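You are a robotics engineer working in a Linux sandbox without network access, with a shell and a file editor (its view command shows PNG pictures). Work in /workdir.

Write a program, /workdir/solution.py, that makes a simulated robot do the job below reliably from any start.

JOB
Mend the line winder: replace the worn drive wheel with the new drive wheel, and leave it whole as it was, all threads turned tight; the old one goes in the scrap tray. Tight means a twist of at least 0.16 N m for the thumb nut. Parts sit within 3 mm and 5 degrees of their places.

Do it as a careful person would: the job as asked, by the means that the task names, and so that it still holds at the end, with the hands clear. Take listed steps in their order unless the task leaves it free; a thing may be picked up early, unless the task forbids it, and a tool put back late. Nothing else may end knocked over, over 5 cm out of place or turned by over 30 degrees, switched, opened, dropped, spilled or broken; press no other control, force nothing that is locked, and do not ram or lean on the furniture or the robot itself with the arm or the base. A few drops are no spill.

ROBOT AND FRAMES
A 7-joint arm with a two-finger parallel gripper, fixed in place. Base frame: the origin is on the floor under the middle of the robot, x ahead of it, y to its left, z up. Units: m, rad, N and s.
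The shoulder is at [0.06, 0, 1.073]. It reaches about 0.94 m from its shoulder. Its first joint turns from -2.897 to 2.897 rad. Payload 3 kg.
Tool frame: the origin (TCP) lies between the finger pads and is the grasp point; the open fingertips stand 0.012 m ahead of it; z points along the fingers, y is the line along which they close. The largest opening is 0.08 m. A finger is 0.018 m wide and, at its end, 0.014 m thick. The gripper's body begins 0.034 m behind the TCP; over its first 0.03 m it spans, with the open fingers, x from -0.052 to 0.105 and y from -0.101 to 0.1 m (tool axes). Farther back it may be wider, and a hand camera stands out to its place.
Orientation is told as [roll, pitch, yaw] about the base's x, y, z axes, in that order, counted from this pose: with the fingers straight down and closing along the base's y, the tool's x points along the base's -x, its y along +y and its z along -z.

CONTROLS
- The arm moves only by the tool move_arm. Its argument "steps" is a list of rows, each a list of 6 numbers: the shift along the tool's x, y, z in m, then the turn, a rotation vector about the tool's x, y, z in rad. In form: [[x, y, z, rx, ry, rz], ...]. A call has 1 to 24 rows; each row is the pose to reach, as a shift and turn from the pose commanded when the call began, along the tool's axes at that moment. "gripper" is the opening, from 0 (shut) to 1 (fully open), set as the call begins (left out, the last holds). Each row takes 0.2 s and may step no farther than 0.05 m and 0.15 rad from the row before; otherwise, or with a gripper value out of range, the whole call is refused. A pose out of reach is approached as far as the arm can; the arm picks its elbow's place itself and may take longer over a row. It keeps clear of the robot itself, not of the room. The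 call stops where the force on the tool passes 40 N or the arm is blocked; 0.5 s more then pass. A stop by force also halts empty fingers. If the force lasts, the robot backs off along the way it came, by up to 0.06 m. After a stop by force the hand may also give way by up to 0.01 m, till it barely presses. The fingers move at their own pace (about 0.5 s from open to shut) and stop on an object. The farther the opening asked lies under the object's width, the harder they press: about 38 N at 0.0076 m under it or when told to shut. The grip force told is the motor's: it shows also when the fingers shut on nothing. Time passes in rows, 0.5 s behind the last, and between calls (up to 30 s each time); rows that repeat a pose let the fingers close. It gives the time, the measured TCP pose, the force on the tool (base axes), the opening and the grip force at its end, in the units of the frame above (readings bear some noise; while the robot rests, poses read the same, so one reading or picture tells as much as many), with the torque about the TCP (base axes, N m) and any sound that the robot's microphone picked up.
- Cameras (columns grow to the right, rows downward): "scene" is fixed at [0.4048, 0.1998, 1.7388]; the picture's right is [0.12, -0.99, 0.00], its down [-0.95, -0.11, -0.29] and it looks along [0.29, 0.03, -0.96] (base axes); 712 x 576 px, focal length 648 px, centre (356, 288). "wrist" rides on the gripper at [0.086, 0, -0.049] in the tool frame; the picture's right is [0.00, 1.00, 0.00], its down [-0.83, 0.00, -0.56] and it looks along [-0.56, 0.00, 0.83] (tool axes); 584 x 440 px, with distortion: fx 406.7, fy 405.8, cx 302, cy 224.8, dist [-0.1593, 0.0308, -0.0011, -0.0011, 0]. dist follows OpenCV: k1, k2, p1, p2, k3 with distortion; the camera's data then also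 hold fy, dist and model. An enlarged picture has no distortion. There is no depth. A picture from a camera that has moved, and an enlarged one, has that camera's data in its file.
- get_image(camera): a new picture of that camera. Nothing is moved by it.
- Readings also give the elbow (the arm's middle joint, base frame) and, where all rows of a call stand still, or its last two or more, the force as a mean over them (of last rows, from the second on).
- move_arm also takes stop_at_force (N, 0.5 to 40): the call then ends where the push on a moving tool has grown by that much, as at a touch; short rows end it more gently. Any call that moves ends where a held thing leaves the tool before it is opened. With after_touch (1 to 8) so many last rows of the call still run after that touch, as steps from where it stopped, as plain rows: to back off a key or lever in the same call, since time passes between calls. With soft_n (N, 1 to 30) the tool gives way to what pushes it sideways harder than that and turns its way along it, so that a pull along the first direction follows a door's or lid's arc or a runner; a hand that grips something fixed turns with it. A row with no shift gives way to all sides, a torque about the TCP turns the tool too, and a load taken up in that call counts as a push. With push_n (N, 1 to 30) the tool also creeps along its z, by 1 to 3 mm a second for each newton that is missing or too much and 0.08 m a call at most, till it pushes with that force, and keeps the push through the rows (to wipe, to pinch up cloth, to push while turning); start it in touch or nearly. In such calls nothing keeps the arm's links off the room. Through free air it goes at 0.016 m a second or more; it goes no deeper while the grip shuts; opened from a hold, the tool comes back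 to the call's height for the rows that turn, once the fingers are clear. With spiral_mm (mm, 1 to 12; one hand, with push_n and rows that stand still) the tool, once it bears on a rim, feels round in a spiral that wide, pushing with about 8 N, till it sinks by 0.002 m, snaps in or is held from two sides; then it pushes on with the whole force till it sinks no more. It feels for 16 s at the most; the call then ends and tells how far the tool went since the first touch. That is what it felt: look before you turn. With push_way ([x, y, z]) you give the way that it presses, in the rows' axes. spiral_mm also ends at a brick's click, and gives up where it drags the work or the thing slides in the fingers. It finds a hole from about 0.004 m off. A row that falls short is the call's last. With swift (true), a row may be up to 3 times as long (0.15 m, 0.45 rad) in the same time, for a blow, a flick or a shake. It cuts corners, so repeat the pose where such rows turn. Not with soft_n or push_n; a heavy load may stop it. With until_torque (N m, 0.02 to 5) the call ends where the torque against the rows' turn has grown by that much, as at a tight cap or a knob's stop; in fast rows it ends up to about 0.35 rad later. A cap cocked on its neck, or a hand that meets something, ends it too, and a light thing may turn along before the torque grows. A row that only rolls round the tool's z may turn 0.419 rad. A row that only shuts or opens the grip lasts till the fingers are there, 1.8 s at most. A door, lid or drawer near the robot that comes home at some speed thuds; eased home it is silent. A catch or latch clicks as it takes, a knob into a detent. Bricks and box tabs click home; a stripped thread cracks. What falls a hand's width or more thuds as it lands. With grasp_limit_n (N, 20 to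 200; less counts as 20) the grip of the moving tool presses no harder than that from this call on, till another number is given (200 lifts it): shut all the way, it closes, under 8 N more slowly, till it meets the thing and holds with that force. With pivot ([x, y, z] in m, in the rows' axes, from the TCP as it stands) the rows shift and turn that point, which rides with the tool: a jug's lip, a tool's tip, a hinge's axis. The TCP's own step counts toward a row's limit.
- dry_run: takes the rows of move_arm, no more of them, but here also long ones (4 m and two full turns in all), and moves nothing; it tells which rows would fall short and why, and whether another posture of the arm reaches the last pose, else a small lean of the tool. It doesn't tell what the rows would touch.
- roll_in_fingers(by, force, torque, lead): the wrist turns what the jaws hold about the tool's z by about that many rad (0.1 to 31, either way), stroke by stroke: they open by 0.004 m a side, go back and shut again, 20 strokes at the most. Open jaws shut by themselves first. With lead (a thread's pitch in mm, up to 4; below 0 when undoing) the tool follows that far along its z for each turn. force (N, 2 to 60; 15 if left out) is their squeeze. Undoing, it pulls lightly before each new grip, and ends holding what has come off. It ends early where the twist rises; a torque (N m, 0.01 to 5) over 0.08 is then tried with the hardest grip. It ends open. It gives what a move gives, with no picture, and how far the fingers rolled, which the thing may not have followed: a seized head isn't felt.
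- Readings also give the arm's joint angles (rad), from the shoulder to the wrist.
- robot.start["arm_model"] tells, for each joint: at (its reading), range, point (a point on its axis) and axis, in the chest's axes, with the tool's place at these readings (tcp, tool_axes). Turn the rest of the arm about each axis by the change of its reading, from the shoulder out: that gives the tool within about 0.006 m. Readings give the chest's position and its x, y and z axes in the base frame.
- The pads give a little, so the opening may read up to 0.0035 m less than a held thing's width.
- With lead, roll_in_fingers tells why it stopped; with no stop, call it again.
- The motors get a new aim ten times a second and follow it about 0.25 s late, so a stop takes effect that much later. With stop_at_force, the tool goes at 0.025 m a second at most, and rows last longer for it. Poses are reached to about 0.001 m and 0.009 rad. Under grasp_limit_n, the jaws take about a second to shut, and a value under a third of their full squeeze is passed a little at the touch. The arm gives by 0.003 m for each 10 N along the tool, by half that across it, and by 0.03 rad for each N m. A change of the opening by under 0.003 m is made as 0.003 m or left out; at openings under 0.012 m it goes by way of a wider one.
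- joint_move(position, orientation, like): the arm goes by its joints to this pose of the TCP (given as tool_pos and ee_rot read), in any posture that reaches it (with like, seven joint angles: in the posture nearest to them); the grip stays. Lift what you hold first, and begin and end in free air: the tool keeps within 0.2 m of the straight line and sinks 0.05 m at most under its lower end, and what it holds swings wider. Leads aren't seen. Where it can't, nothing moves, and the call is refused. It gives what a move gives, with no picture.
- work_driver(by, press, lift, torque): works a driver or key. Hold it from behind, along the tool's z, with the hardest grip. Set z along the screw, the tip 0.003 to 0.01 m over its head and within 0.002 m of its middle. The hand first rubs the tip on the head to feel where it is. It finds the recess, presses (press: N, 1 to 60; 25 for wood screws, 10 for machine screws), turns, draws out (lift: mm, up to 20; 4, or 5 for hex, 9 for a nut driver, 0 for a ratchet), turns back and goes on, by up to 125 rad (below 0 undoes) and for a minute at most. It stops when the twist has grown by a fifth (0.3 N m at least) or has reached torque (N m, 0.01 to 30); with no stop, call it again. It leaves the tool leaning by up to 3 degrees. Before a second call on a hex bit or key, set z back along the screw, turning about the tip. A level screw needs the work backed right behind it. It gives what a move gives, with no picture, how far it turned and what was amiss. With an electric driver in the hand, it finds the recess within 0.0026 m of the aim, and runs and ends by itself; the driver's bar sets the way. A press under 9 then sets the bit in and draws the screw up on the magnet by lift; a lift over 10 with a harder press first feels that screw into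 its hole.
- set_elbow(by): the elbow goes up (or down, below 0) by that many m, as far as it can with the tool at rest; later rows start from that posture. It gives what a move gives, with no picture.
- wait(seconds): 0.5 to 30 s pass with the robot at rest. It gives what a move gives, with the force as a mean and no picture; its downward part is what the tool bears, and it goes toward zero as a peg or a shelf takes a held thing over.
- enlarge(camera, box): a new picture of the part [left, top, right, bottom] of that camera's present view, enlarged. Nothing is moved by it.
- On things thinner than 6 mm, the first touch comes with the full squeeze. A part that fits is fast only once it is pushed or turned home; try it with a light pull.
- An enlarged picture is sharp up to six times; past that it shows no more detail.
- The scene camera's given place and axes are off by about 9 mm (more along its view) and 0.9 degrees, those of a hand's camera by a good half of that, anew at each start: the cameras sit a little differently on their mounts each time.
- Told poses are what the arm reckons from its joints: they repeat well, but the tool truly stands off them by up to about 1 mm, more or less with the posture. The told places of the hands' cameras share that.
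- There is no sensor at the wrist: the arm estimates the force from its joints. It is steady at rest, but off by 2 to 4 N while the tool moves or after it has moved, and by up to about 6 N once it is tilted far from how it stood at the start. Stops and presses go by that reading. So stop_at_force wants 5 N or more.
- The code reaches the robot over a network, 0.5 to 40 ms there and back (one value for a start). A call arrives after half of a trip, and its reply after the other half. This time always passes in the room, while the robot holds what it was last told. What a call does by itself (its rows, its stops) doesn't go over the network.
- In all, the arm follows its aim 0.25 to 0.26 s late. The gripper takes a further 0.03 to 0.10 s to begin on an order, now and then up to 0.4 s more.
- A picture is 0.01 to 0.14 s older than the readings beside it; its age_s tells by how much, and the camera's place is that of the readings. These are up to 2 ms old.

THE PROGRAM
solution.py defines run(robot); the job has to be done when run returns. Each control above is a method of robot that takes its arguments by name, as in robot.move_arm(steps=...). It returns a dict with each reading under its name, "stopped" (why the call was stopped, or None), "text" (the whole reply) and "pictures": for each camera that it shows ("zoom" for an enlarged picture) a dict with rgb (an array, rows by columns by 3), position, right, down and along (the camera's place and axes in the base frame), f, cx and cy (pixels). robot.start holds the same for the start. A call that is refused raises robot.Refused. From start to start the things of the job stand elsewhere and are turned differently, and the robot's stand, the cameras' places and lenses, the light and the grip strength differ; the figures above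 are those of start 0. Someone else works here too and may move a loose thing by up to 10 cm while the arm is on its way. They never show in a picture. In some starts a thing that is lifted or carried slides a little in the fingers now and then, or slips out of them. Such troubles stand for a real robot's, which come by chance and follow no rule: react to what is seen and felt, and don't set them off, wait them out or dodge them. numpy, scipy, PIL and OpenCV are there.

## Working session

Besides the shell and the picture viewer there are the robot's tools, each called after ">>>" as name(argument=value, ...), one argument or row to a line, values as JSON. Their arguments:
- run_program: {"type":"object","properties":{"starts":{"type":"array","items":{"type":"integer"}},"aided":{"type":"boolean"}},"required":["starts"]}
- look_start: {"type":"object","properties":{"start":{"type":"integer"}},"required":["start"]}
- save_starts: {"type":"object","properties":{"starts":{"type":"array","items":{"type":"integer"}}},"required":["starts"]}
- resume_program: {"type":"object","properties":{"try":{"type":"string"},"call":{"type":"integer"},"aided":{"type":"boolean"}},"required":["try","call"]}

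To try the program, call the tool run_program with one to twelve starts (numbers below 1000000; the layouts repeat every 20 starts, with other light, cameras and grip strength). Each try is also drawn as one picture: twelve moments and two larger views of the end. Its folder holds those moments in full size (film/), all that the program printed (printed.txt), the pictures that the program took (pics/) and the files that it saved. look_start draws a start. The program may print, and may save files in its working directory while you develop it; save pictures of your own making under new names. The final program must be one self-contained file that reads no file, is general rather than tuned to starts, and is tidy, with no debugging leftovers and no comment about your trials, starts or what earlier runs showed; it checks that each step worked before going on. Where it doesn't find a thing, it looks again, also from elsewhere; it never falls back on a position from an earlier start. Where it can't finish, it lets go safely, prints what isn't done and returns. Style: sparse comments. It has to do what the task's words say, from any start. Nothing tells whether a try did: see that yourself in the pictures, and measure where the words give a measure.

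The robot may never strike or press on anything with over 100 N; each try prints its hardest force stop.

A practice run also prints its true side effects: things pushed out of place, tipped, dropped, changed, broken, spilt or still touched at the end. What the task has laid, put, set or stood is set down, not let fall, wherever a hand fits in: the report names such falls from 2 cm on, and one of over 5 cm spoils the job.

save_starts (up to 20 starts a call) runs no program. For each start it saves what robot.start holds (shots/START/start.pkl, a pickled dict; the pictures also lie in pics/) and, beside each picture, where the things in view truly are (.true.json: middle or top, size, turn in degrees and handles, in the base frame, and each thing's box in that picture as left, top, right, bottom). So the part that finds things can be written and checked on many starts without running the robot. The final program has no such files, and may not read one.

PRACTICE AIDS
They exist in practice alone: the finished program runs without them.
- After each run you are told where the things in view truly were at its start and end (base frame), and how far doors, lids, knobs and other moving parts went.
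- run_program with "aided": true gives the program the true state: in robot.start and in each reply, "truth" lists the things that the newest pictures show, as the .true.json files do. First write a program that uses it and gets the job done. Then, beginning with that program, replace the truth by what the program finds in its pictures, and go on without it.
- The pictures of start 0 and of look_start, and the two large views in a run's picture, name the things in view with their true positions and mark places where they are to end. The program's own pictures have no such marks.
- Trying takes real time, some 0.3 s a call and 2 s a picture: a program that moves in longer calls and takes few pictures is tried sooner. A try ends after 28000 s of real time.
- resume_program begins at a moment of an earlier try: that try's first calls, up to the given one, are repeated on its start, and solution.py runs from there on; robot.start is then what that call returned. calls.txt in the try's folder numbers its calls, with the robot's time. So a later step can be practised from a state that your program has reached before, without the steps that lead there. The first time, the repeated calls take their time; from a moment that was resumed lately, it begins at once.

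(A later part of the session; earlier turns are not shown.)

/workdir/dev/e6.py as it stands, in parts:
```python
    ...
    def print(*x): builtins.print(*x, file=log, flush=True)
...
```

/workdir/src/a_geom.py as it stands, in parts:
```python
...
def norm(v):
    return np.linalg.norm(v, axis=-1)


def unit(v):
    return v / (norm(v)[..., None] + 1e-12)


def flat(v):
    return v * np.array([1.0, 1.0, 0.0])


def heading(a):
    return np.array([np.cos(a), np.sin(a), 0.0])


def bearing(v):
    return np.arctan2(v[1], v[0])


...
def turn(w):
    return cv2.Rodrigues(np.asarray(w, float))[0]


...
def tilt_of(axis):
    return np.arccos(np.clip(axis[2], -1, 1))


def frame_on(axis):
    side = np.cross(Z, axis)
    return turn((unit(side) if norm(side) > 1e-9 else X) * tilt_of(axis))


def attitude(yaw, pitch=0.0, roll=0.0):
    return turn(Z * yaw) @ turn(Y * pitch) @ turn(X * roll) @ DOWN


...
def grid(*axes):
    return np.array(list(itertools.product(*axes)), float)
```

```bash
cd /workdir; cat > src/b_shapes.py <<'EOF'


# ---------------------------------------------------------------- the machine

@dataclass(eq=False)
class Shape:
    """A body of revolution; heights count from its underside."""
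    name: str
    solids: list                                # (radius, from, to)
    rings: list                                 # (radius, height) of its edges
    paint: str = ''
    skin: list = field(default_factory=list)    # (radius, height) where the paint shows
    seat: float = 0.0                           # underside above the bench when assembled
    width: float = 0.0                          # diameter where it is gripped
    hold: float = 0.0                           # height of the TCP in that grip
    lean: float = 0.0                           # pitch of the tool in that grip
    two_way: bool = True                        # both ends are alike

    @property
    def height(self):
        return max(s[2] for s in self.solids)

    @property
    def radius(self):
        return max(s[0] for s in self.solids)


@dataclass
class Body:
    """A shape with the place of its middle and the direction of its axis."""
    shape: Shape
    pos: np.ndarray
    axis: np.ndarray = field(default_factory=Z.copy)

    @property
    def foot(self):
        return self.pos - self.axis * self.shape.height / 2

    @property
    def lowest(self):
        side = np.sin(tilt_of(self.axis))
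        return min(self.foot[2] + z * self.axis[2] - r * side for r, *ends in self.shape.solids for z in ends)

    def to_world(self, points):
        return self.foot + points @ frame_on(self.axis).T

    def to_own(self, points):
        return (points - self.foot) @ frame_on(self.axis)

    def moved(self, p, R):
        return Body(self.shape, p + R @ self.pos, R @ self.axis)

    def seen_from(self, p, R):
        return Body(self.shape, R.T @ (self.pos - p), R.T @ self.axis)


# The spindle stands far above the spool and the wheel: the tool leans, so that it passes between palm and camera.
LEAN = rad(43)
NUT = Shape('thumb nut', [(.0149, 0, .014)], [(.0147, .0002), (.0147, .0138), (.0047, 0), (.0047, .014)],
            'gold', [(.01, 0), (.01, .014), (.015, .007)], seat=.118, width=.029, hold=.0135)
DISC = Shape('clamp disc', [(.0189, 0, .012)], [(.0189, .0002), (.0189, .0118), (.0053, 0), (.0053, .012)],
             'black', [(.012, 0), (.012, .012), (.019, .006)], seat=.106, width=.0365, hold=.0135)
SPOOL = Shape('wound spool', [(.025, 0, .004), (.022, .004, .046), (.025, .046, .05)],
              [(.025, .0003), (.025, .0037), (.025, .0463), (.025, .0497), (.022, .004), (.022, .046),
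               (.0055, 0), (.0055, .05)],
              'magenta', [(.0221, .012), (.0221, .025), (.0221, .038)], seat=.056, width=.0435, hold=.032, lean=LEAN)
WHEEL_SOLIDS = [(.024, 0, .016), (.012, .016, .026)]
WHEEL_RINGS = [(.024, .0015), (.024, .0145), (.0165, 0), (.0165, .016), (.012, .026), (.0047, 0), (.0047, .026)]
WHEEL_SKIN = [(.02, 0), (.02, .016), (.0241, .008)]
NEW = Shape('new drive wheel', WHEEL_SOLIDS, WHEEL_RINGS, 'orange', WHEEL_SKIN,
            seat=.030, width=.023, hold=.032, lean=LEAN, two_way=False)
WORN = Shape('worn drive wheel', WHEEL_SOLIDS, WHEEL_RINGS, 'dull', WHEEL_SKIN,
             seat=.030, width=.023, hold=.032, lean=LEAN, two_way=False)
CRANK = Shape('crank disc', [(.08, 0, .016)], [(.08, .016)], 'green', [(.07, .016), (.03, .016)], seat=.029)
SPINDLE = Shape('spindle', [(.011, 0, .030), (.004, .030, .134)], [])
KNOB = Shape('crank knob', [(.013, 0, .047)], [], seat=.045)
CRANK_FITTINGS = Shape('crank fittings', [(.062, 0, .012)], [], seat=.045)
CRANK_GAP, KNOB_ARM = .105, .062
BOARD_SIZE, BOARD_MIDDLE = np.array([.25, .13, .018]), .065
TRAY_SIZE, TRAY_FLOOR = np.array([.11, .11, .025]), .004
CARD_SIZE, CARD_LEAN = np.array([.42, .328]), rad(36)
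EOF
cat > src/c_vision.py <<'EOF'


# ---------------------------------------------------------------- pictures

def circle(r, z, n):
    a = np.linspace(0, 2 * np.pi, n, endpoint=False)
    along = np.stack([-np.sin(a), np.cos(a), np.zeros(n)], 1)
    return r * np.cross(along, Z) + z * Z, along


def sample(image, uv):
    uv = np.asarray(uv, np.float32)
    return cv2.remap(image, uv[..., 0], uv[..., 1], cv2.INTER_LINEAR, borderMode=cv2.BORDER_REPLICATE)


def axes_of(picture):
    u, _, vt = np.linalg.svd(np.array([picture['right'], picture['down'], picture['along']], float).T)
    return u @ vt


class View:
    """A picture with its camera's geometry; a wrist picture also knows the tool's pose."""

    def __init__(self, picture, tool=None, mount=None, opening=0.0):
        self.rgb = np.asarray(picture['rgb'])
        self.size = np.array(self.rgb.shape[1::-1])
        self.f = np.array([picture['f'], picture.get('fy', picture['f'])])
        self.centre = np.array([picture['cx'], picture['cy']]) - 0.5
        self.dist = np.array(picture.get('dist', np.zeros(5)), float)
        self.eye, self.R = np.array(picture['position'], float), axes_of(picture)
        self.smooth = cv2.GaussianBlur(self.rgb.astype(np.float32), (0, 0), 0.7)
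        self.clear = np.ones(self.rgb.shape[:2], np.uint8)
        self.tool, self.cache = tool, {}
        if tool is not None:
            self.mount_on(mount)
            self.mask_fingers(opening)

    def mount_on(self, mount):
        p, R = self.tool
        self.eye, self.R = p + R @ mount[0], R @ mount[1]

    def mask_fingers(self, opening):
        p, R = self.tool
        for side in (-1, 1):
            for ys, zs in (((0, .016), (-.008, .0125)), ((.009, .022), (-.016, -.004))):
                corners = grid((-.0105, .0105), side * (opening / 2 + np.array(ys)), zs)
                hull = cv2.convexHull(self.project(p + corners @ R.T).round().astype(np.int32))
                cv2.fillConvexPoly(self.clear, hull, 0)
        self.clear = cv2.erode(self.clear, np.ones((5, 5), np.uint8))

    def project(self, points):
        q = (points - self.eye) @ self.R
        depth = np.maximum(q[..., 2], 1e-3)
        x, y = q[..., 0] / depth, q[..., 1] / depth
        r2 = np.minimum(x * x + y * y, 1.5)
        k1, k2, p1, p2, k3 = self.dist
        gain = 1 + r2 * (k1 + r2 * (k2 + r2 * k3))
        bent = [x * gain + 2 * p1 * x * y + p2 * (r2 + 2 * x * x), y * gain + p1 * (r2 + 2 * y * y) + 2 * p2 * x * y]
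        return np.clip(np.stack(bent, -1) * self.f + self.centre, -1e4, 1e4)

    def onto_plane(self, uv, z):
        K = np.array([[self.f[0], 0, self.centre[0]], [0, self.f[1], self.centre[1]], [0, 0, 1]])
        xy = cv2.undistortPoints(np.asarray(uv, float).reshape(-1, 1, 2), K, self.dist).reshape(-1, 2)
        rays = np.c_[xy, np.ones(len(xy))] @ self.R.T
        return self.eye + rays * ((z - self.eye[2]) / np.minimum(rays[:, 2], -1e-3))[:, None]

    def read(self, image, uv):
        px = np.clip(np.rint(uv).astype(int), 0, self.size - 1)
        return image[px[..., 1], px[..., 0]]

    def shows(self, uv):
        return ((uv > 3) & (uv < self.size - 4)).all(-1) & (self.read(self.clear, uv) > 0)

    def colour(self, name):
        if name not in self.cache:
            r, g, b = np.moveaxis(self.smooth + 8, 2, 0)
            red, blue, light = np.log(r / g), np.log(b / g), np.maximum(r, g)
            wood = (abs(red - .17) < .12) & (abs(blue + .32) < .15) & (red + blue < -.03)
            level = np.percentile(light[wood], 60) if wood.mean() > .02 else 150
            grey = (abs(red - .03) < .14) & (abs(blue) < .17)
            self.cache.update(
                wood=wood, grey=grey, pale=grey & (light > .7 * level),
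                green=(red < -.08) & (blue < -.12), magenta=(red > .45) & (blue > .1),
                orange=(red > .5) & (blue < -.3),
                gold=(abs(red - .22) < .3) & ((blue < -.55) | (g > 245) & (blue < -.1)),
                black=(red < .16) & (red > -.1) & (blue > -.17) & (light < .55 * level),
                dull=(red < .2) & (red > -.1) & (blue > -.24) & (light < .8 * level))
        return self.cache[name] & (self.clear > 0)

    def ridges(self):
        """Edge strength for eight directions of the normal, spread over a few pixels."""
        if 'ridges' not in self.cache:
            gx, gy = (cv2.Sobel(self.smooth, cv2.CV_32F, *d) / 8 for d in ((1, 0), (0, 1)))
            scale = .1 * (self.smooth.mean(2) + 30)
            maps = [norm(gx * np.cos(a) + gy * np.sin(a)) / scale for a in np.arange(8) * np.pi / 8]
            maps = [np.clip(maps[k] - 1.5 * maps[(k + 4) % 8] - .15, 0, 1).astype(np.float32) for k in range(8)]
            spread = np.ones((5, 5), np.uint8)
            self.cache['ridges'] = np.stack([cv2.GaussianBlur(cv2.dilate(m, spread), (0, 0), 1.5) for m in maps])
        return self.cache['ridges']

    def hidden(self, points, bodies):
        hit = ~self.shows(self.project(points))
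        for body in bodies:
            start = body.to_own(points)
            way = body.to_own(self.eye) - start
            rise = np.where(abs(way[:, 2]) < 1e-9, 1e-9, way[:, 2])
            nearest = -(start[:, :2] * way[:, :2]).sum(1) / ((way[:, :2] ** 2).sum(1) + 1e-12)
            for r, z0, z1 in body.shape.solids:
                a, b = (z0 + 4e-4 - start[:, 2]) / rise, (z1 - 4e-4 - start[:, 2]) / rise
                first, last = np.maximum(np.minimum(a, b), 0), np.minimum(np.maximum(a, b), 1)
                t = np.clip(nearest, first, last)
                hit |= (first < last) & (norm(start[:, :2] + t[:, None] * way[:, :2]) < r - 4e-4)
        return hit

    def outline(self, body, others=()):
        """The visible edge points of a body in its own frame, and their normals in the picture."""
        lines = [circle(r, z, int(np.clip(r * 2500, 24, 120))) for r, z in body.shape.rings]
        eye = body.to_own(self.eye)
        for r, z0, z1 in body.shape.solids:
            if z1 - z0 > .008 and norm(eye[:2]) > 2 * r:
                heights = np.arange(z0 + .002, z1 - .001, .002)
                for side in (-1, 1):
                    at = r * heading(bearing(eye) + side * np.arccos(r / norm(eye[:2])))
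                    lines.append((at + heights[:, None] * Z, np.tile(Z, (len(heights), 1))))
        points, along = (np.concatenate(a) for a in zip(*lines))
        keep = ~self.hidden(body.to_world(points), [body, *others])
        points, along = points[keep], along[keep]
        t = unit(self.project(body.to_world(points + 1e-4 * along)) - self.project(body.to_world(points)))
        return points, np.stack([-t[:, 1], t[:, 0]], 1)

    def painted(self, body, others=()):
        points = body.to_world(np.concatenate([circle(r, z, 20)[0] for r, z in body.shape.skin]))
        return self.project(points[~self.hidden(points, [body, *others])])

    def seek(self, uv, normals, reach):
        """The offset of the best edge along each normal, and how far it can be trusted."""
        if not len(uv):
            return np.zeros(0), np.zeros(0)
        steps = np.arange(-reach - 1, reach + 1.01, .5)
        across = uv[:, None] + steps[None, :, None] * normals[:, None]
        along = np.stack([normals[:, 1], -normals[:, 0]], 1)[:, None]
        profile = sum(sample(self.smooth, across + k * along) for k in (-1.5, 0, 1.5)) / 3
        g, steps = norm(profile[:, 2:] - profile[:, :-2]), steps[2:-2]
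        peaks = (g[:, 1:-1] >= g[:, 2:]) & (g[:, 1:-1] > g[:, :-2])
        merit = peaks * np.sqrt(g[:, 1:-1]) * np.exp(-.5 * (steps / reach) ** 2)
        k, i = merit.argmax(1), np.arange(len(uv))
        a, b, c = g[i, k], g[i, k + 1], g[i, k + 2]
        offset = steps[k] + .25 * np.clip((c - a) / (2 * b - a - c + 1e-9), -1, 1)
        contrast = b / (profile.mean((1, 2)) + 30)
        return offset, np.clip((contrast - .02) / .06, 0, 1) * peaks.any(1)


# ---------------------------------------------------------------- fitting shapes to pictures

def adjust(views, build, x, sigma, reaches, others=()):
    """Tunes x, held near its first value by sigma, till the bodies build(x) lie on the pictures' edges."""
    prior, sigma = np.array(x, float), np.asarray(sigma, float)
    x = prior.copy()
    for reach in reaches:
        bodies, marks = build(x), []
        for view, (k, body) in itertools.product(views, enumerate(bodies)):
            points, normals = view.outline(body, [*others, *(b for b in bodies if b is not body)])
            uv = view.project(body.to_world(points))
            offset, trust = view.seek(uv, normals, reach)
            marks.append((view, k, points, normals * trust[:, None], uv + offset[:, None] * normals))

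        def misfit(x):
            now = build(x)
            gaps = [((v.project(now[k].to_world(p)) - to) * n).sum(1) for v, k, p, n, to in marks]
            return np.r_[np.concatenate(gaps) * 4 / reach, (x - prior) / sigma]

        x = least_squares(misfit, x, x_scale=sigma, loss='cauchy', max_nfev=4).x
    build(x)
    return x


def agreement(views, body, others=()):
    """How well a body matches the pictures' edges and colours, from 0 to 1."""
    edges, paint = [], []
    for view in views:
        points, normals = view.outline(body, others)
        offset, trust = view.seek(view.project(body.to_world(points)), normals, 2.5)
        edges.append(trust * np.exp(-(offset / 1.3) ** 2))
        paint.append(view.read(view.colour(body.shape.paint), view.painted(body, others)))
    edges, paint = np.concatenate(edges), np.concatenate(paint)
    return edges.sum() / max(len(edges), 40) * min(1.0, .3 + (paint.sum() + 1) / (len(paint) + 2))


def best_shift(views, body, shifts, others=()):
    """Among the shifts of a body, the one that roughly suits the pictures best: (merit, body)."""
    edges, paint, n_edges, n_paint = 0, 0, 0, 0
    for view in views:
        points, normals = view.outline(body, others)
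        slide = (view.project(body.pos + shifts) - view.project(body.pos))[:, None]
        px = np.clip(np.rint(view.project(body.to_world(points[::2])) + slide).astype(int), 0, view.size - 1)
        bins = np.rint(np.arctan2(normals[::2, 1], normals[::2, 0]) * 8 / np.pi).astype(int) % 8
        spots = view.painted(body, others)
        edges = edges + view.ridges()[bins, px[..., 1], px[..., 0]].sum(1)
        paint = paint + view.read(view.colour(body.shape.paint), spots + slide).sum(1)
        n_edges, n_paint = n_edges + len(bins), n_paint + len(spots)
    merit = edges / max(n_edges, 20) + .5 * paint / max(n_paint, 8)
    return merit.max(), Body(body.shape, body.pos + shifts[merit.argmax()], body.axis)


def polish(views, body, sigma, others=(), axes=np.eye(3), reaches=(6, 4, 3, 2)):
    """Refines a body; sigma bounds three shifts and three turns along the given axes: (agreement, body)."""
    def build(x):
        return [Body(body.shape, body.pos + axes @ x[:3], turn(axes @ x[3:]) @ body.axis)]

    fitted, = build(adjust(views, build, np.zeros(6), sigma, reaches, others))
    return agreement(views, fitted, others), fitted
EOF
cat > dev/lib.py <<'EOF'
import glob,pickle,json,time
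for f in sorted(glob.glob('/workdir/src/*.py')): exec(compile(open(f).read(),f,'exec'))
def overlay(view,bodies,half=90,K=3,centre=None):
    im=cv2.resize(view.rgb,None,fx=K,fy=K,interpolation=cv2.INTER_CUBIC)
    for b in bodies:
        P,_=view.outline(b,[o for o in bodies if o is not b])
        for p in view.project(b.to_world(P)): cv2.circle(im,tuple(int(round(a)) for a in (p+.5)*K-.5),1,(0,255,255),-1)
    c=view.project(bodies[0].pos) if centre is None else centre
    c=np.clip(c,half,view.size-half)
    return cv2.getRectSubPix(im,(int(2*half*K),int(2*half*K)),tuple(float(a) for a in c*K))
def sheet(ims,cols,name='/workdir/pics/a.png'):
    h=max(i.shape[0] for i in ims); w=max(i.shape[1] for i in ims)
    W=np.zeros((h*((len(ims)+cols-1)//cols),w*cols,3),np.uint8)
    for k,i in enumerate(ims): W[(k//cols)*h:(k//cols)*h+i.shape[0],(k%cols)*w:(k%cols)*w+i.shape[1]]=i
    cv2.imwrite(name,W[:,:,::-1])
EOF
cat > dev/t3.py <<'EOF'
exec(open('dev/lib.py').read())
np.set_printoptions(suppress=True,precision=4,linewidth=150)
SH=pickle.load(open('runs/004_start0/shots.pkl','rb'))+pickle.load(open('runs/007_start0/shots.pkl','rb'))
s=SH[0]; R=attitude(*s['r'][::-1]); m0=(R.T@(s['pic']['position']-s['p']),R.T@axes_of(s['pic']))
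V=[View(s['pic'],(np.array(s['p']),attitude(*s['r'][::-1])),m0,s['w']) for s in SH[:9]]
def on(sh,xy,z): return Body(sh,np.r_[xy,z+sh.seat+sh.height/2])
def build(x):
    global mount
    mount=(m0[0]+x[:3],m0[1]@turn(x[3:6]))
    for v in V: v.mount_on(mount)
    return [on(sh,x[6:8],x[8]) for sh in(NUT,DISC,SPOOL)]+[on(CRANK,x[9:11],x[8])]
t=time.time()
x=adjust(V,build,[0]*6+[.739,.3,.74,.665,.375],[.005]*3+[.01]*3+[.01]*5,(25,18,12,8,5,3,2)); print(x,time.time()-t,np.hypot(*(x[6:8]-x[9:11])))
B=build(x); print([round(agreement(V,b,[o for o in B if o is not b]),2) for b in B])
tab=x[8]
V=[View(s['pic'],(np.array(s['p']),attitude(*s['r'][::-1])),mount,s['w']) for s in SH]
pickle.dump((mount,x),open('dev/cal0.pkl','wb'))
def dims(sh,idx,free):
    vs=[V[i] for i in idx]; T={t['name']:t for t in SH[idx[0]]['truth']}[sh.name]
    b=Body(sh,np.array(T['centre'])+Z*(tab-.74)); q,b=polish(vs,b,[.002,.002,1e-5,1e-4,1e-4,1e-4]); print(sh.name,idx,round(q,2),b.pos,T['centre'])
    for k,(r,z) in enumerate(sh.rings):
        one=Shape('x',sh.solids,[(r,z)]); out=[]
        for v in vs:
            P,T_=circle(r,z,90); W=b.to_world(P); ok=~v.hidden(W,[b])
            if ok.sum()<5: continue
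            uv=v.project(W[ok]); t=unit(v.project(W[ok]+1e-4*T_[ok])-uv); n=np.stack([-t[:,1],t[:,0]],1)
            off,w=v.seek(uv,n,3); dr=((v.project(W[ok]+1e-3*unit(flat(P[ok])))-uv)*n).sum(1); dz=((v.project(W[ok]+1e-3*Z)-uv)*n).sum(1)
            out.append(np.c_[dr,dz,off][w>.5])
        if out and len(np.concatenate(out))>8:
            o=np.concatenate(out); r_=least_squares(lambda d:np.r_[o[:,:2]@d-o[:,2],d*.5],[0,0],loss='cauchy',f_scale=.4)
            print('   ',(r,z),'dr,dz mm',r_.x.round(2),len(o),np.median(abs(r_.fun)).round(2))
    return [overlay(v,[b],80,2.5) for v in vs[:2]]
ims=dims(NUT,[16,21],0)+dims(DISC,[21,26][:1],0)+dims(SPOOL,[26,44],0)+dims(NEW,[39,40,38],0)+dims(WORN,[36],0)
sheet(ims,4)
EOF
python3 dev/t3.py
```

```text
[-0.0003 -0.0047  0.0023  0.0061 -0.0115  0.002   0.7391  0.2999  0.7405  0.6651  0.3744] 1.793412446975708 0.10504458471187535
[np.float64(0.64), np.float64(0.71), np.float64(0.81), np.float64(0.82)]
thumb nut [16, 21] 0.51 [0.537  0.3252 0.7475] [0.537, 0.326, 0.747]
    (0.0147, 0.0002) dr,dz mm [-0.68 -1.03] 60 1.35
    (0.0147, 0.0138) dr,dz mm [ 0.2 -0. ] 125 0.4
    (0.0047, 0.014) dr,dz mm [-0.33 -0.47] 109 0.33
clamp disc [21] 0.47 [0.5942 0.2682 0.7465] [0.595, 0.27, 0.746]
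    (0.0189, 0.0002) dr,dz mm [-0.25 -0.31] 45 0.25
    (0.0189, 0.0118) dr,dz mm [-0.19 -0.6 ] 90 0.29
    (0.0053, 0.012) dr,dz mm [ 0.56 -0.39] 77 0.2
wound spool [26, 44] 0.77 [0.6921 0.17   0.7641] [0.692, 0.171, 0.765]
    (0.025, 0.0003) dr,dz mm [-0.05 -0.2 ] 66 0.19
    (0.025, 0.0037) dr,dz mm [ 0.06 -0.36] 76 0.19
    (0.025, 0.0463) dr,dz mm [0.   0.06] 83 0.25
    (0.025, 0.0497) dr,dz mm [-0.02 -0.09] 174 0.34
    (0.022, 0.004) dr,dz mm [0.02 0.27] 43 0.1
    (0.0055, 0.05) dr,dz mm [0.55 0.14] 169 0.51
new drive wheel [39, 40, 38] 0.79 [0.8954 0.111  0.7535] [0.895, 0.111, 0.753]
    (0.024, 0.0015) dr,dz mm [-0.    7.23] 71 0.25
    (0.024, 0.0145) dr,dz mm [-0.03 -0.28] 219 0.14
    (0.0165, 0.016) dr,dz mm [ 0.36 -0.78] 252 0.3
    (0.012, 0.026) dr,dz mm [-0.06 -0.47] 250 0.44
    (0.0047, 0.026) dr,dz mm [-0.3  -1.08] 270 0.31
worn drive wheel [36] 0.67 [0.5042 0.4969 0.7575] [0.504, 0.497, 0.757]
    (0.024, 0.0015) dr,dz mm [-0.07  0.19] 22 0.27
    (0.024, 0.0145) dr,dz mm [-0.08 -0.57] 72 0.16
    (0.0165, 0.016) dr,dz mm [-0.    0.09] 90 0.13
    (0.012, 0.026) dr,dz mm [-0.18 -0.94] 90 0.36
    (0.0047, 0.026) dr,dz mm [-0.35 -0.93] 90 0.13
```

View /workdir/pics/a.png

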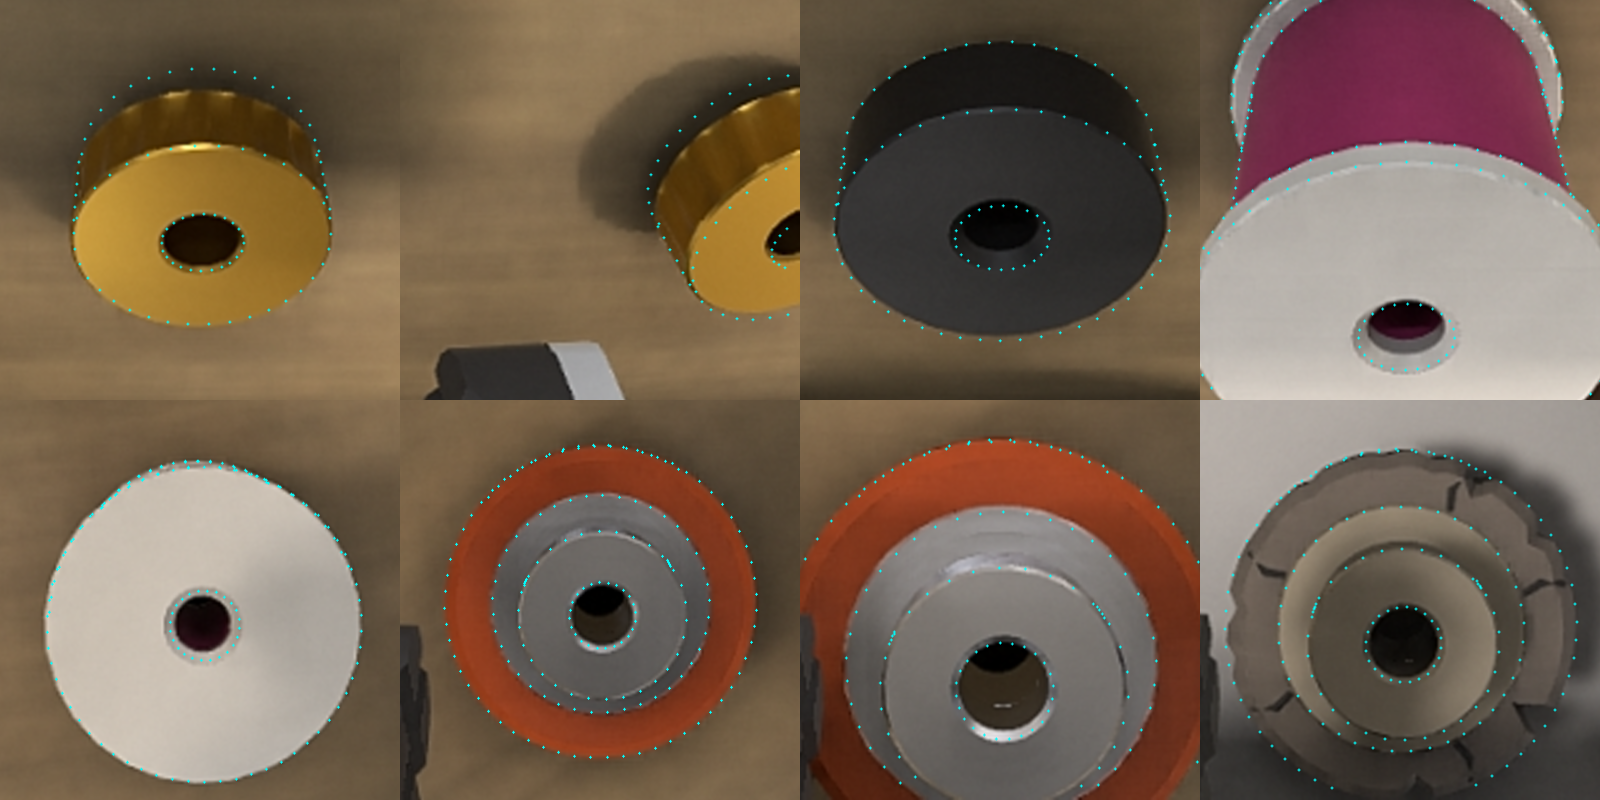

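```bash
cd /workdir; ls -la . src dev; cat src/a_geom.py; cat src/b_shapes.py
```

```text
.:
total 40
drwxr-xr-x  8 agent agent 4096 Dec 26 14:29 .
drwxr-xr-x 22 root  root  4096 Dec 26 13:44 ..
drwxr-xr-x  2 agent agent 4096 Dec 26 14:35 dev
drwxr-xr-x  2 agent agent 4096 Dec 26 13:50 pics
drwxr-xr-x 15 agent agent 4096 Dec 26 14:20 runs
drwxr-xr-x 22 agent agent 4096 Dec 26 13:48 shots
-rw-r--r--  1 agent agent 5029 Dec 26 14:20 solution.py
drwxr-xr-x  2 agent agent 4096 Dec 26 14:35 src
drwxr-xr-x  3 agent agent 4096 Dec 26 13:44 start0

dev:
total 84
drwxr-xr-x 2 agent agent 4096 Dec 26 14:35 .
drwxr-xr-x 8 agent agent 4096 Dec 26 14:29 ..
-rw-r--r-- 1 agent agent 1608 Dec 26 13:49 base.py
-rw-r--r-- 1 agent agent  398 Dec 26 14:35 cal0.pkl
-rw-r--r-- 1 agent agent  368 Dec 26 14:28 e0.npy
-rw-r--r-- 1 agent agent  336 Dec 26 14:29 e1.npy
-rw-r--r-- 1 agent agent 1360 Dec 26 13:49 e1.py
-rw-r--r-- 1 agent agent 1342 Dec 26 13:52 e2.py
-rw-r--r-- 1 agent agent 3606 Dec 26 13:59 e3.py
-rw-r--r-- 1 agent agent 2335 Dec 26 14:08 e4.py
-rw-r--r-- 1 agent agent 2620 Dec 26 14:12 e5.py
-rw-r--r-- 1 agent agent 3421 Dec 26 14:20 e6.py
-rw-r--r-- 1 agent agent  953 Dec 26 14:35 lib.py
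-rw-r--r-- 1 agent agent 2352 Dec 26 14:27 meas.py
-rw-r--r-- 1 agent agent 3820 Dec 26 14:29 meas2.py
-rw-r--r-- 1 agent agent  546 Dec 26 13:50 mont.py
-rw-r--r-- 1 agent agent  703 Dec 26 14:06 sh.py
-rw-r--r-- 1 agent agent  732 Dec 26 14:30 t1.py
-rw-r--r-- 1 agent agent 1571 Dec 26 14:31 t2.py
-rw-r--r-- 1 agent agent 2227 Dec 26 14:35 t3.py
-rw-r--r-- 1 agent agent 3255 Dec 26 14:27 vis.py

src:
total 28
drwxr-xr-x 2 agent agent  4096 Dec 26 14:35 .
drwxr-xr-x 8 agent agent  4096 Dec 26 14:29 ..
-rw-r--r-- 1 agent agent  1640 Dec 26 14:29 a_geom.py
-rw-r--r-- 1 agent agent  3807 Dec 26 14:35 b_shapes.py
-rw-r--r-- 1 agent agent 11049 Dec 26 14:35 c_vision.py
"""Mend the line winder: swap its drive wheel, rebuild the stack and tighten the thumb nut."""
import itertools
from dataclasses import dataclass, field

import cv2
import numpy as np
from scipy import ndimage
from scipy.optimize import least_squares
from scipy.spatial.transform import Rotation

X, Y, Z = np.eye(3)
DOWN = np.diag([-1.0, 1.0, -1.0])
SHOULDER = np.array([0.06, 0.0, 1.073])
rad = np.radians


class Trouble(Exception):
    """The job cannot go on."""


class Slipped(Exception):
    """The held part has left the fingers."""


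class Blocked(Exception):
    """A move met something or fell short."""


# ---------------------------------------------------------------- geometry

def norm(v):
    return np.linalg.norm(v, axis=-1)


def unit(v):
    return v / (norm(v)[..., None] + 1e-12)


def flat(v):
    return v * np.array([1.0, 1.0, 0.0])


def heading(a):
    return np.array([np.cos(a), np.sin(a), 0.0])


def bearing(v):
    return np.arctan2(v[1], v[0])


def wrap(a, low=-np.pi):
    return (a - low) % (2 * np.pi) + low


def turn(w):
    return cv2.Rodrigues(np.asarray(w, float))[0]


def rotvec(R):
    return Rotation.from_matrix(R).as_rotvec()


def tilt_of(axis):
    return np.arccos(np.clip(axis[2], -1, 1))


def frame_on(axis):
    side = np.cross(Z, axis)
    return turn((unit(side) if norm(side) > 1e-9 else X) * tilt_of(axis))


def attitude(yaw, pitch=0.0, roll=0.0):
    return turn(Z * yaw) @ turn(Y * pitch) @ turn(X * roll) @ DOWN


def angles_of(R):
    return Rotation.from_matrix(R @ DOWN).as_euler('xyz')[::-1]


def grid(*axes):
    return np.array(list(itertools.product(*axes)), float)


# ---------------------------------------------------------------- the machine

@dataclass(eq=False)
class Shape:
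    """A body of revolution; heights count from its underside."""
    name: str
    solids: list                                # (radius, from, to)
    rings: list                                 # (radius, height) of its edges
    paint: str = ''
    skin: list = field(default_factory=list)    # (radius, height) where the paint shows
    seat: float = 0.0                           # underside above the bench when assembled
    width: float = 0.0                          # diameter where it is gripped
    hold: float = 0.0                           # height of the TCP in that grip
    lean: float = 0.0                           # pitch of the tool in that grip
    two_way: bool = True                        # both ends are alike

    @property
    def height(self):
        return max(s[2] for s in self.solids)

    @property
    def radius(self):
        return max(s[0] for s in self.solids)


@dataclass
class Body:
    """A shape with the place of its middle and the direction of its axis."""
    shape: Shape
    pos: np.ndarray
    axis: np.ndarray = field(default_factory=Z.copy)

    @property
    def foot(self):
        return self.pos - self.axis * self.shape.height / 2

    @property
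    def lowest(self):
        side = np.sin(tilt_of(self.axis))
        return min(self.foot[2] + z * self.axis[2] - r * side for r, *ends in self.shape.solids for z in ends)

    def to_world(self, points):
        return self.foot + points @ frame_on(self.axis).T

    def to_own(self, points):
        return (points - self.foot) @ frame_on(self.axis)

    def moved(self, p, R):
        return Body(self.shape, p + R @ self.pos, R @ self.axis)

    def seen_from(self, p, R):
        return Body(self.shape, R.T @ (self.pos - p), R.T @ self.axis)


# The spindle stands far above the spool and the wheel: the tool leans, so that it passes between palm and camera.
LEAN = rad(43)
NUT = Shape('thumb nut', [(.0149, 0, .014)], [(.0147, .0002), (.0147, .0138), (.0047, 0), (.0047, .014)],
            'gold', [(.01, 0), (.01, .014), (.015, .007)], seat=.118, width=.029, hold=.0135)
DISC = Shape('clamp disc', [(.0189, 0, .012)], [(.0189, .0002), (.0189, .0118), (.0053, 0), (.0053, .012)],
             'black', [(.012, 0), (.012, .012), (.019, .006)], seat=.106, width=.0365, hold=.0135)
SPOOL = Shape('wound spool', [(.025, 0, .004), (.022, .004, .046), (.025, .046, .05)],
              [(.025, .0003), (.025, .0037), (.025, .0463), (.025, .0497), (.022, .004), (.022, .046),
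               (.0055, 0), (.0055, .05)],
              'magenta', [(.0221, .012), (.0221, .025), (.0221, .038)], seat=.056, width=.0435, hold=.032, lean=LEAN)
WHEEL_SOLIDS = [(.024, 0, .016), (.012, .016, .026)]
WHEEL_RINGS = [(.024, .0015), (.024, .0145), (.0165, 0), (.0165, .016), (.012, .026), (.0047, 0), (.0047, .026)]
WHEEL_SKIN = [(.02, 0), (.02, .016), (.0241, .008)]
NEW = Shape('new drive wheel', WHEEL_SOLIDS, WHEEL_RINGS, 'orange', WHEEL_SKIN,
            seat=.030, width=.023, hold=.032, lean=LEAN, two_way=False)
WORN = Shape('worn drive wheel', WHEEL_SOLIDS, WHEEL_RINGS, 'dull', WHEEL_SKIN,
             seat=.030, width=.023, hold=.032, lean=LEAN, two_way=False)
CRANK = Shape('crank disc', [(.08, 0, .016)], [(.08, .016)], 'green', [(.07, .016), (.03, .016)], seat=.029)
SPINDLE = Shape('spindle', [(.011, 0, .030), (.004, .030, .134)], [])
KNOB = Shape('crank knob', [(.013, 0, .047)], [], seat=.045)
CRANK_FITTINGS = Shape('crank fittings', [(.062, 0, .012)], [], seat=.045)
CRANK_GAP, KNOB_ARM = .105, .062
BOARD_SIZE, BOARD_MIDDLE = np.array([.25, .13, .018]), .065
TRAY_SIZE, TRAY_FLOOR = np.array([.11, .11, .025]), .004
CARD_SIZE, CARD_LEAN = np.array([.42, .328]), rad(36)
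```

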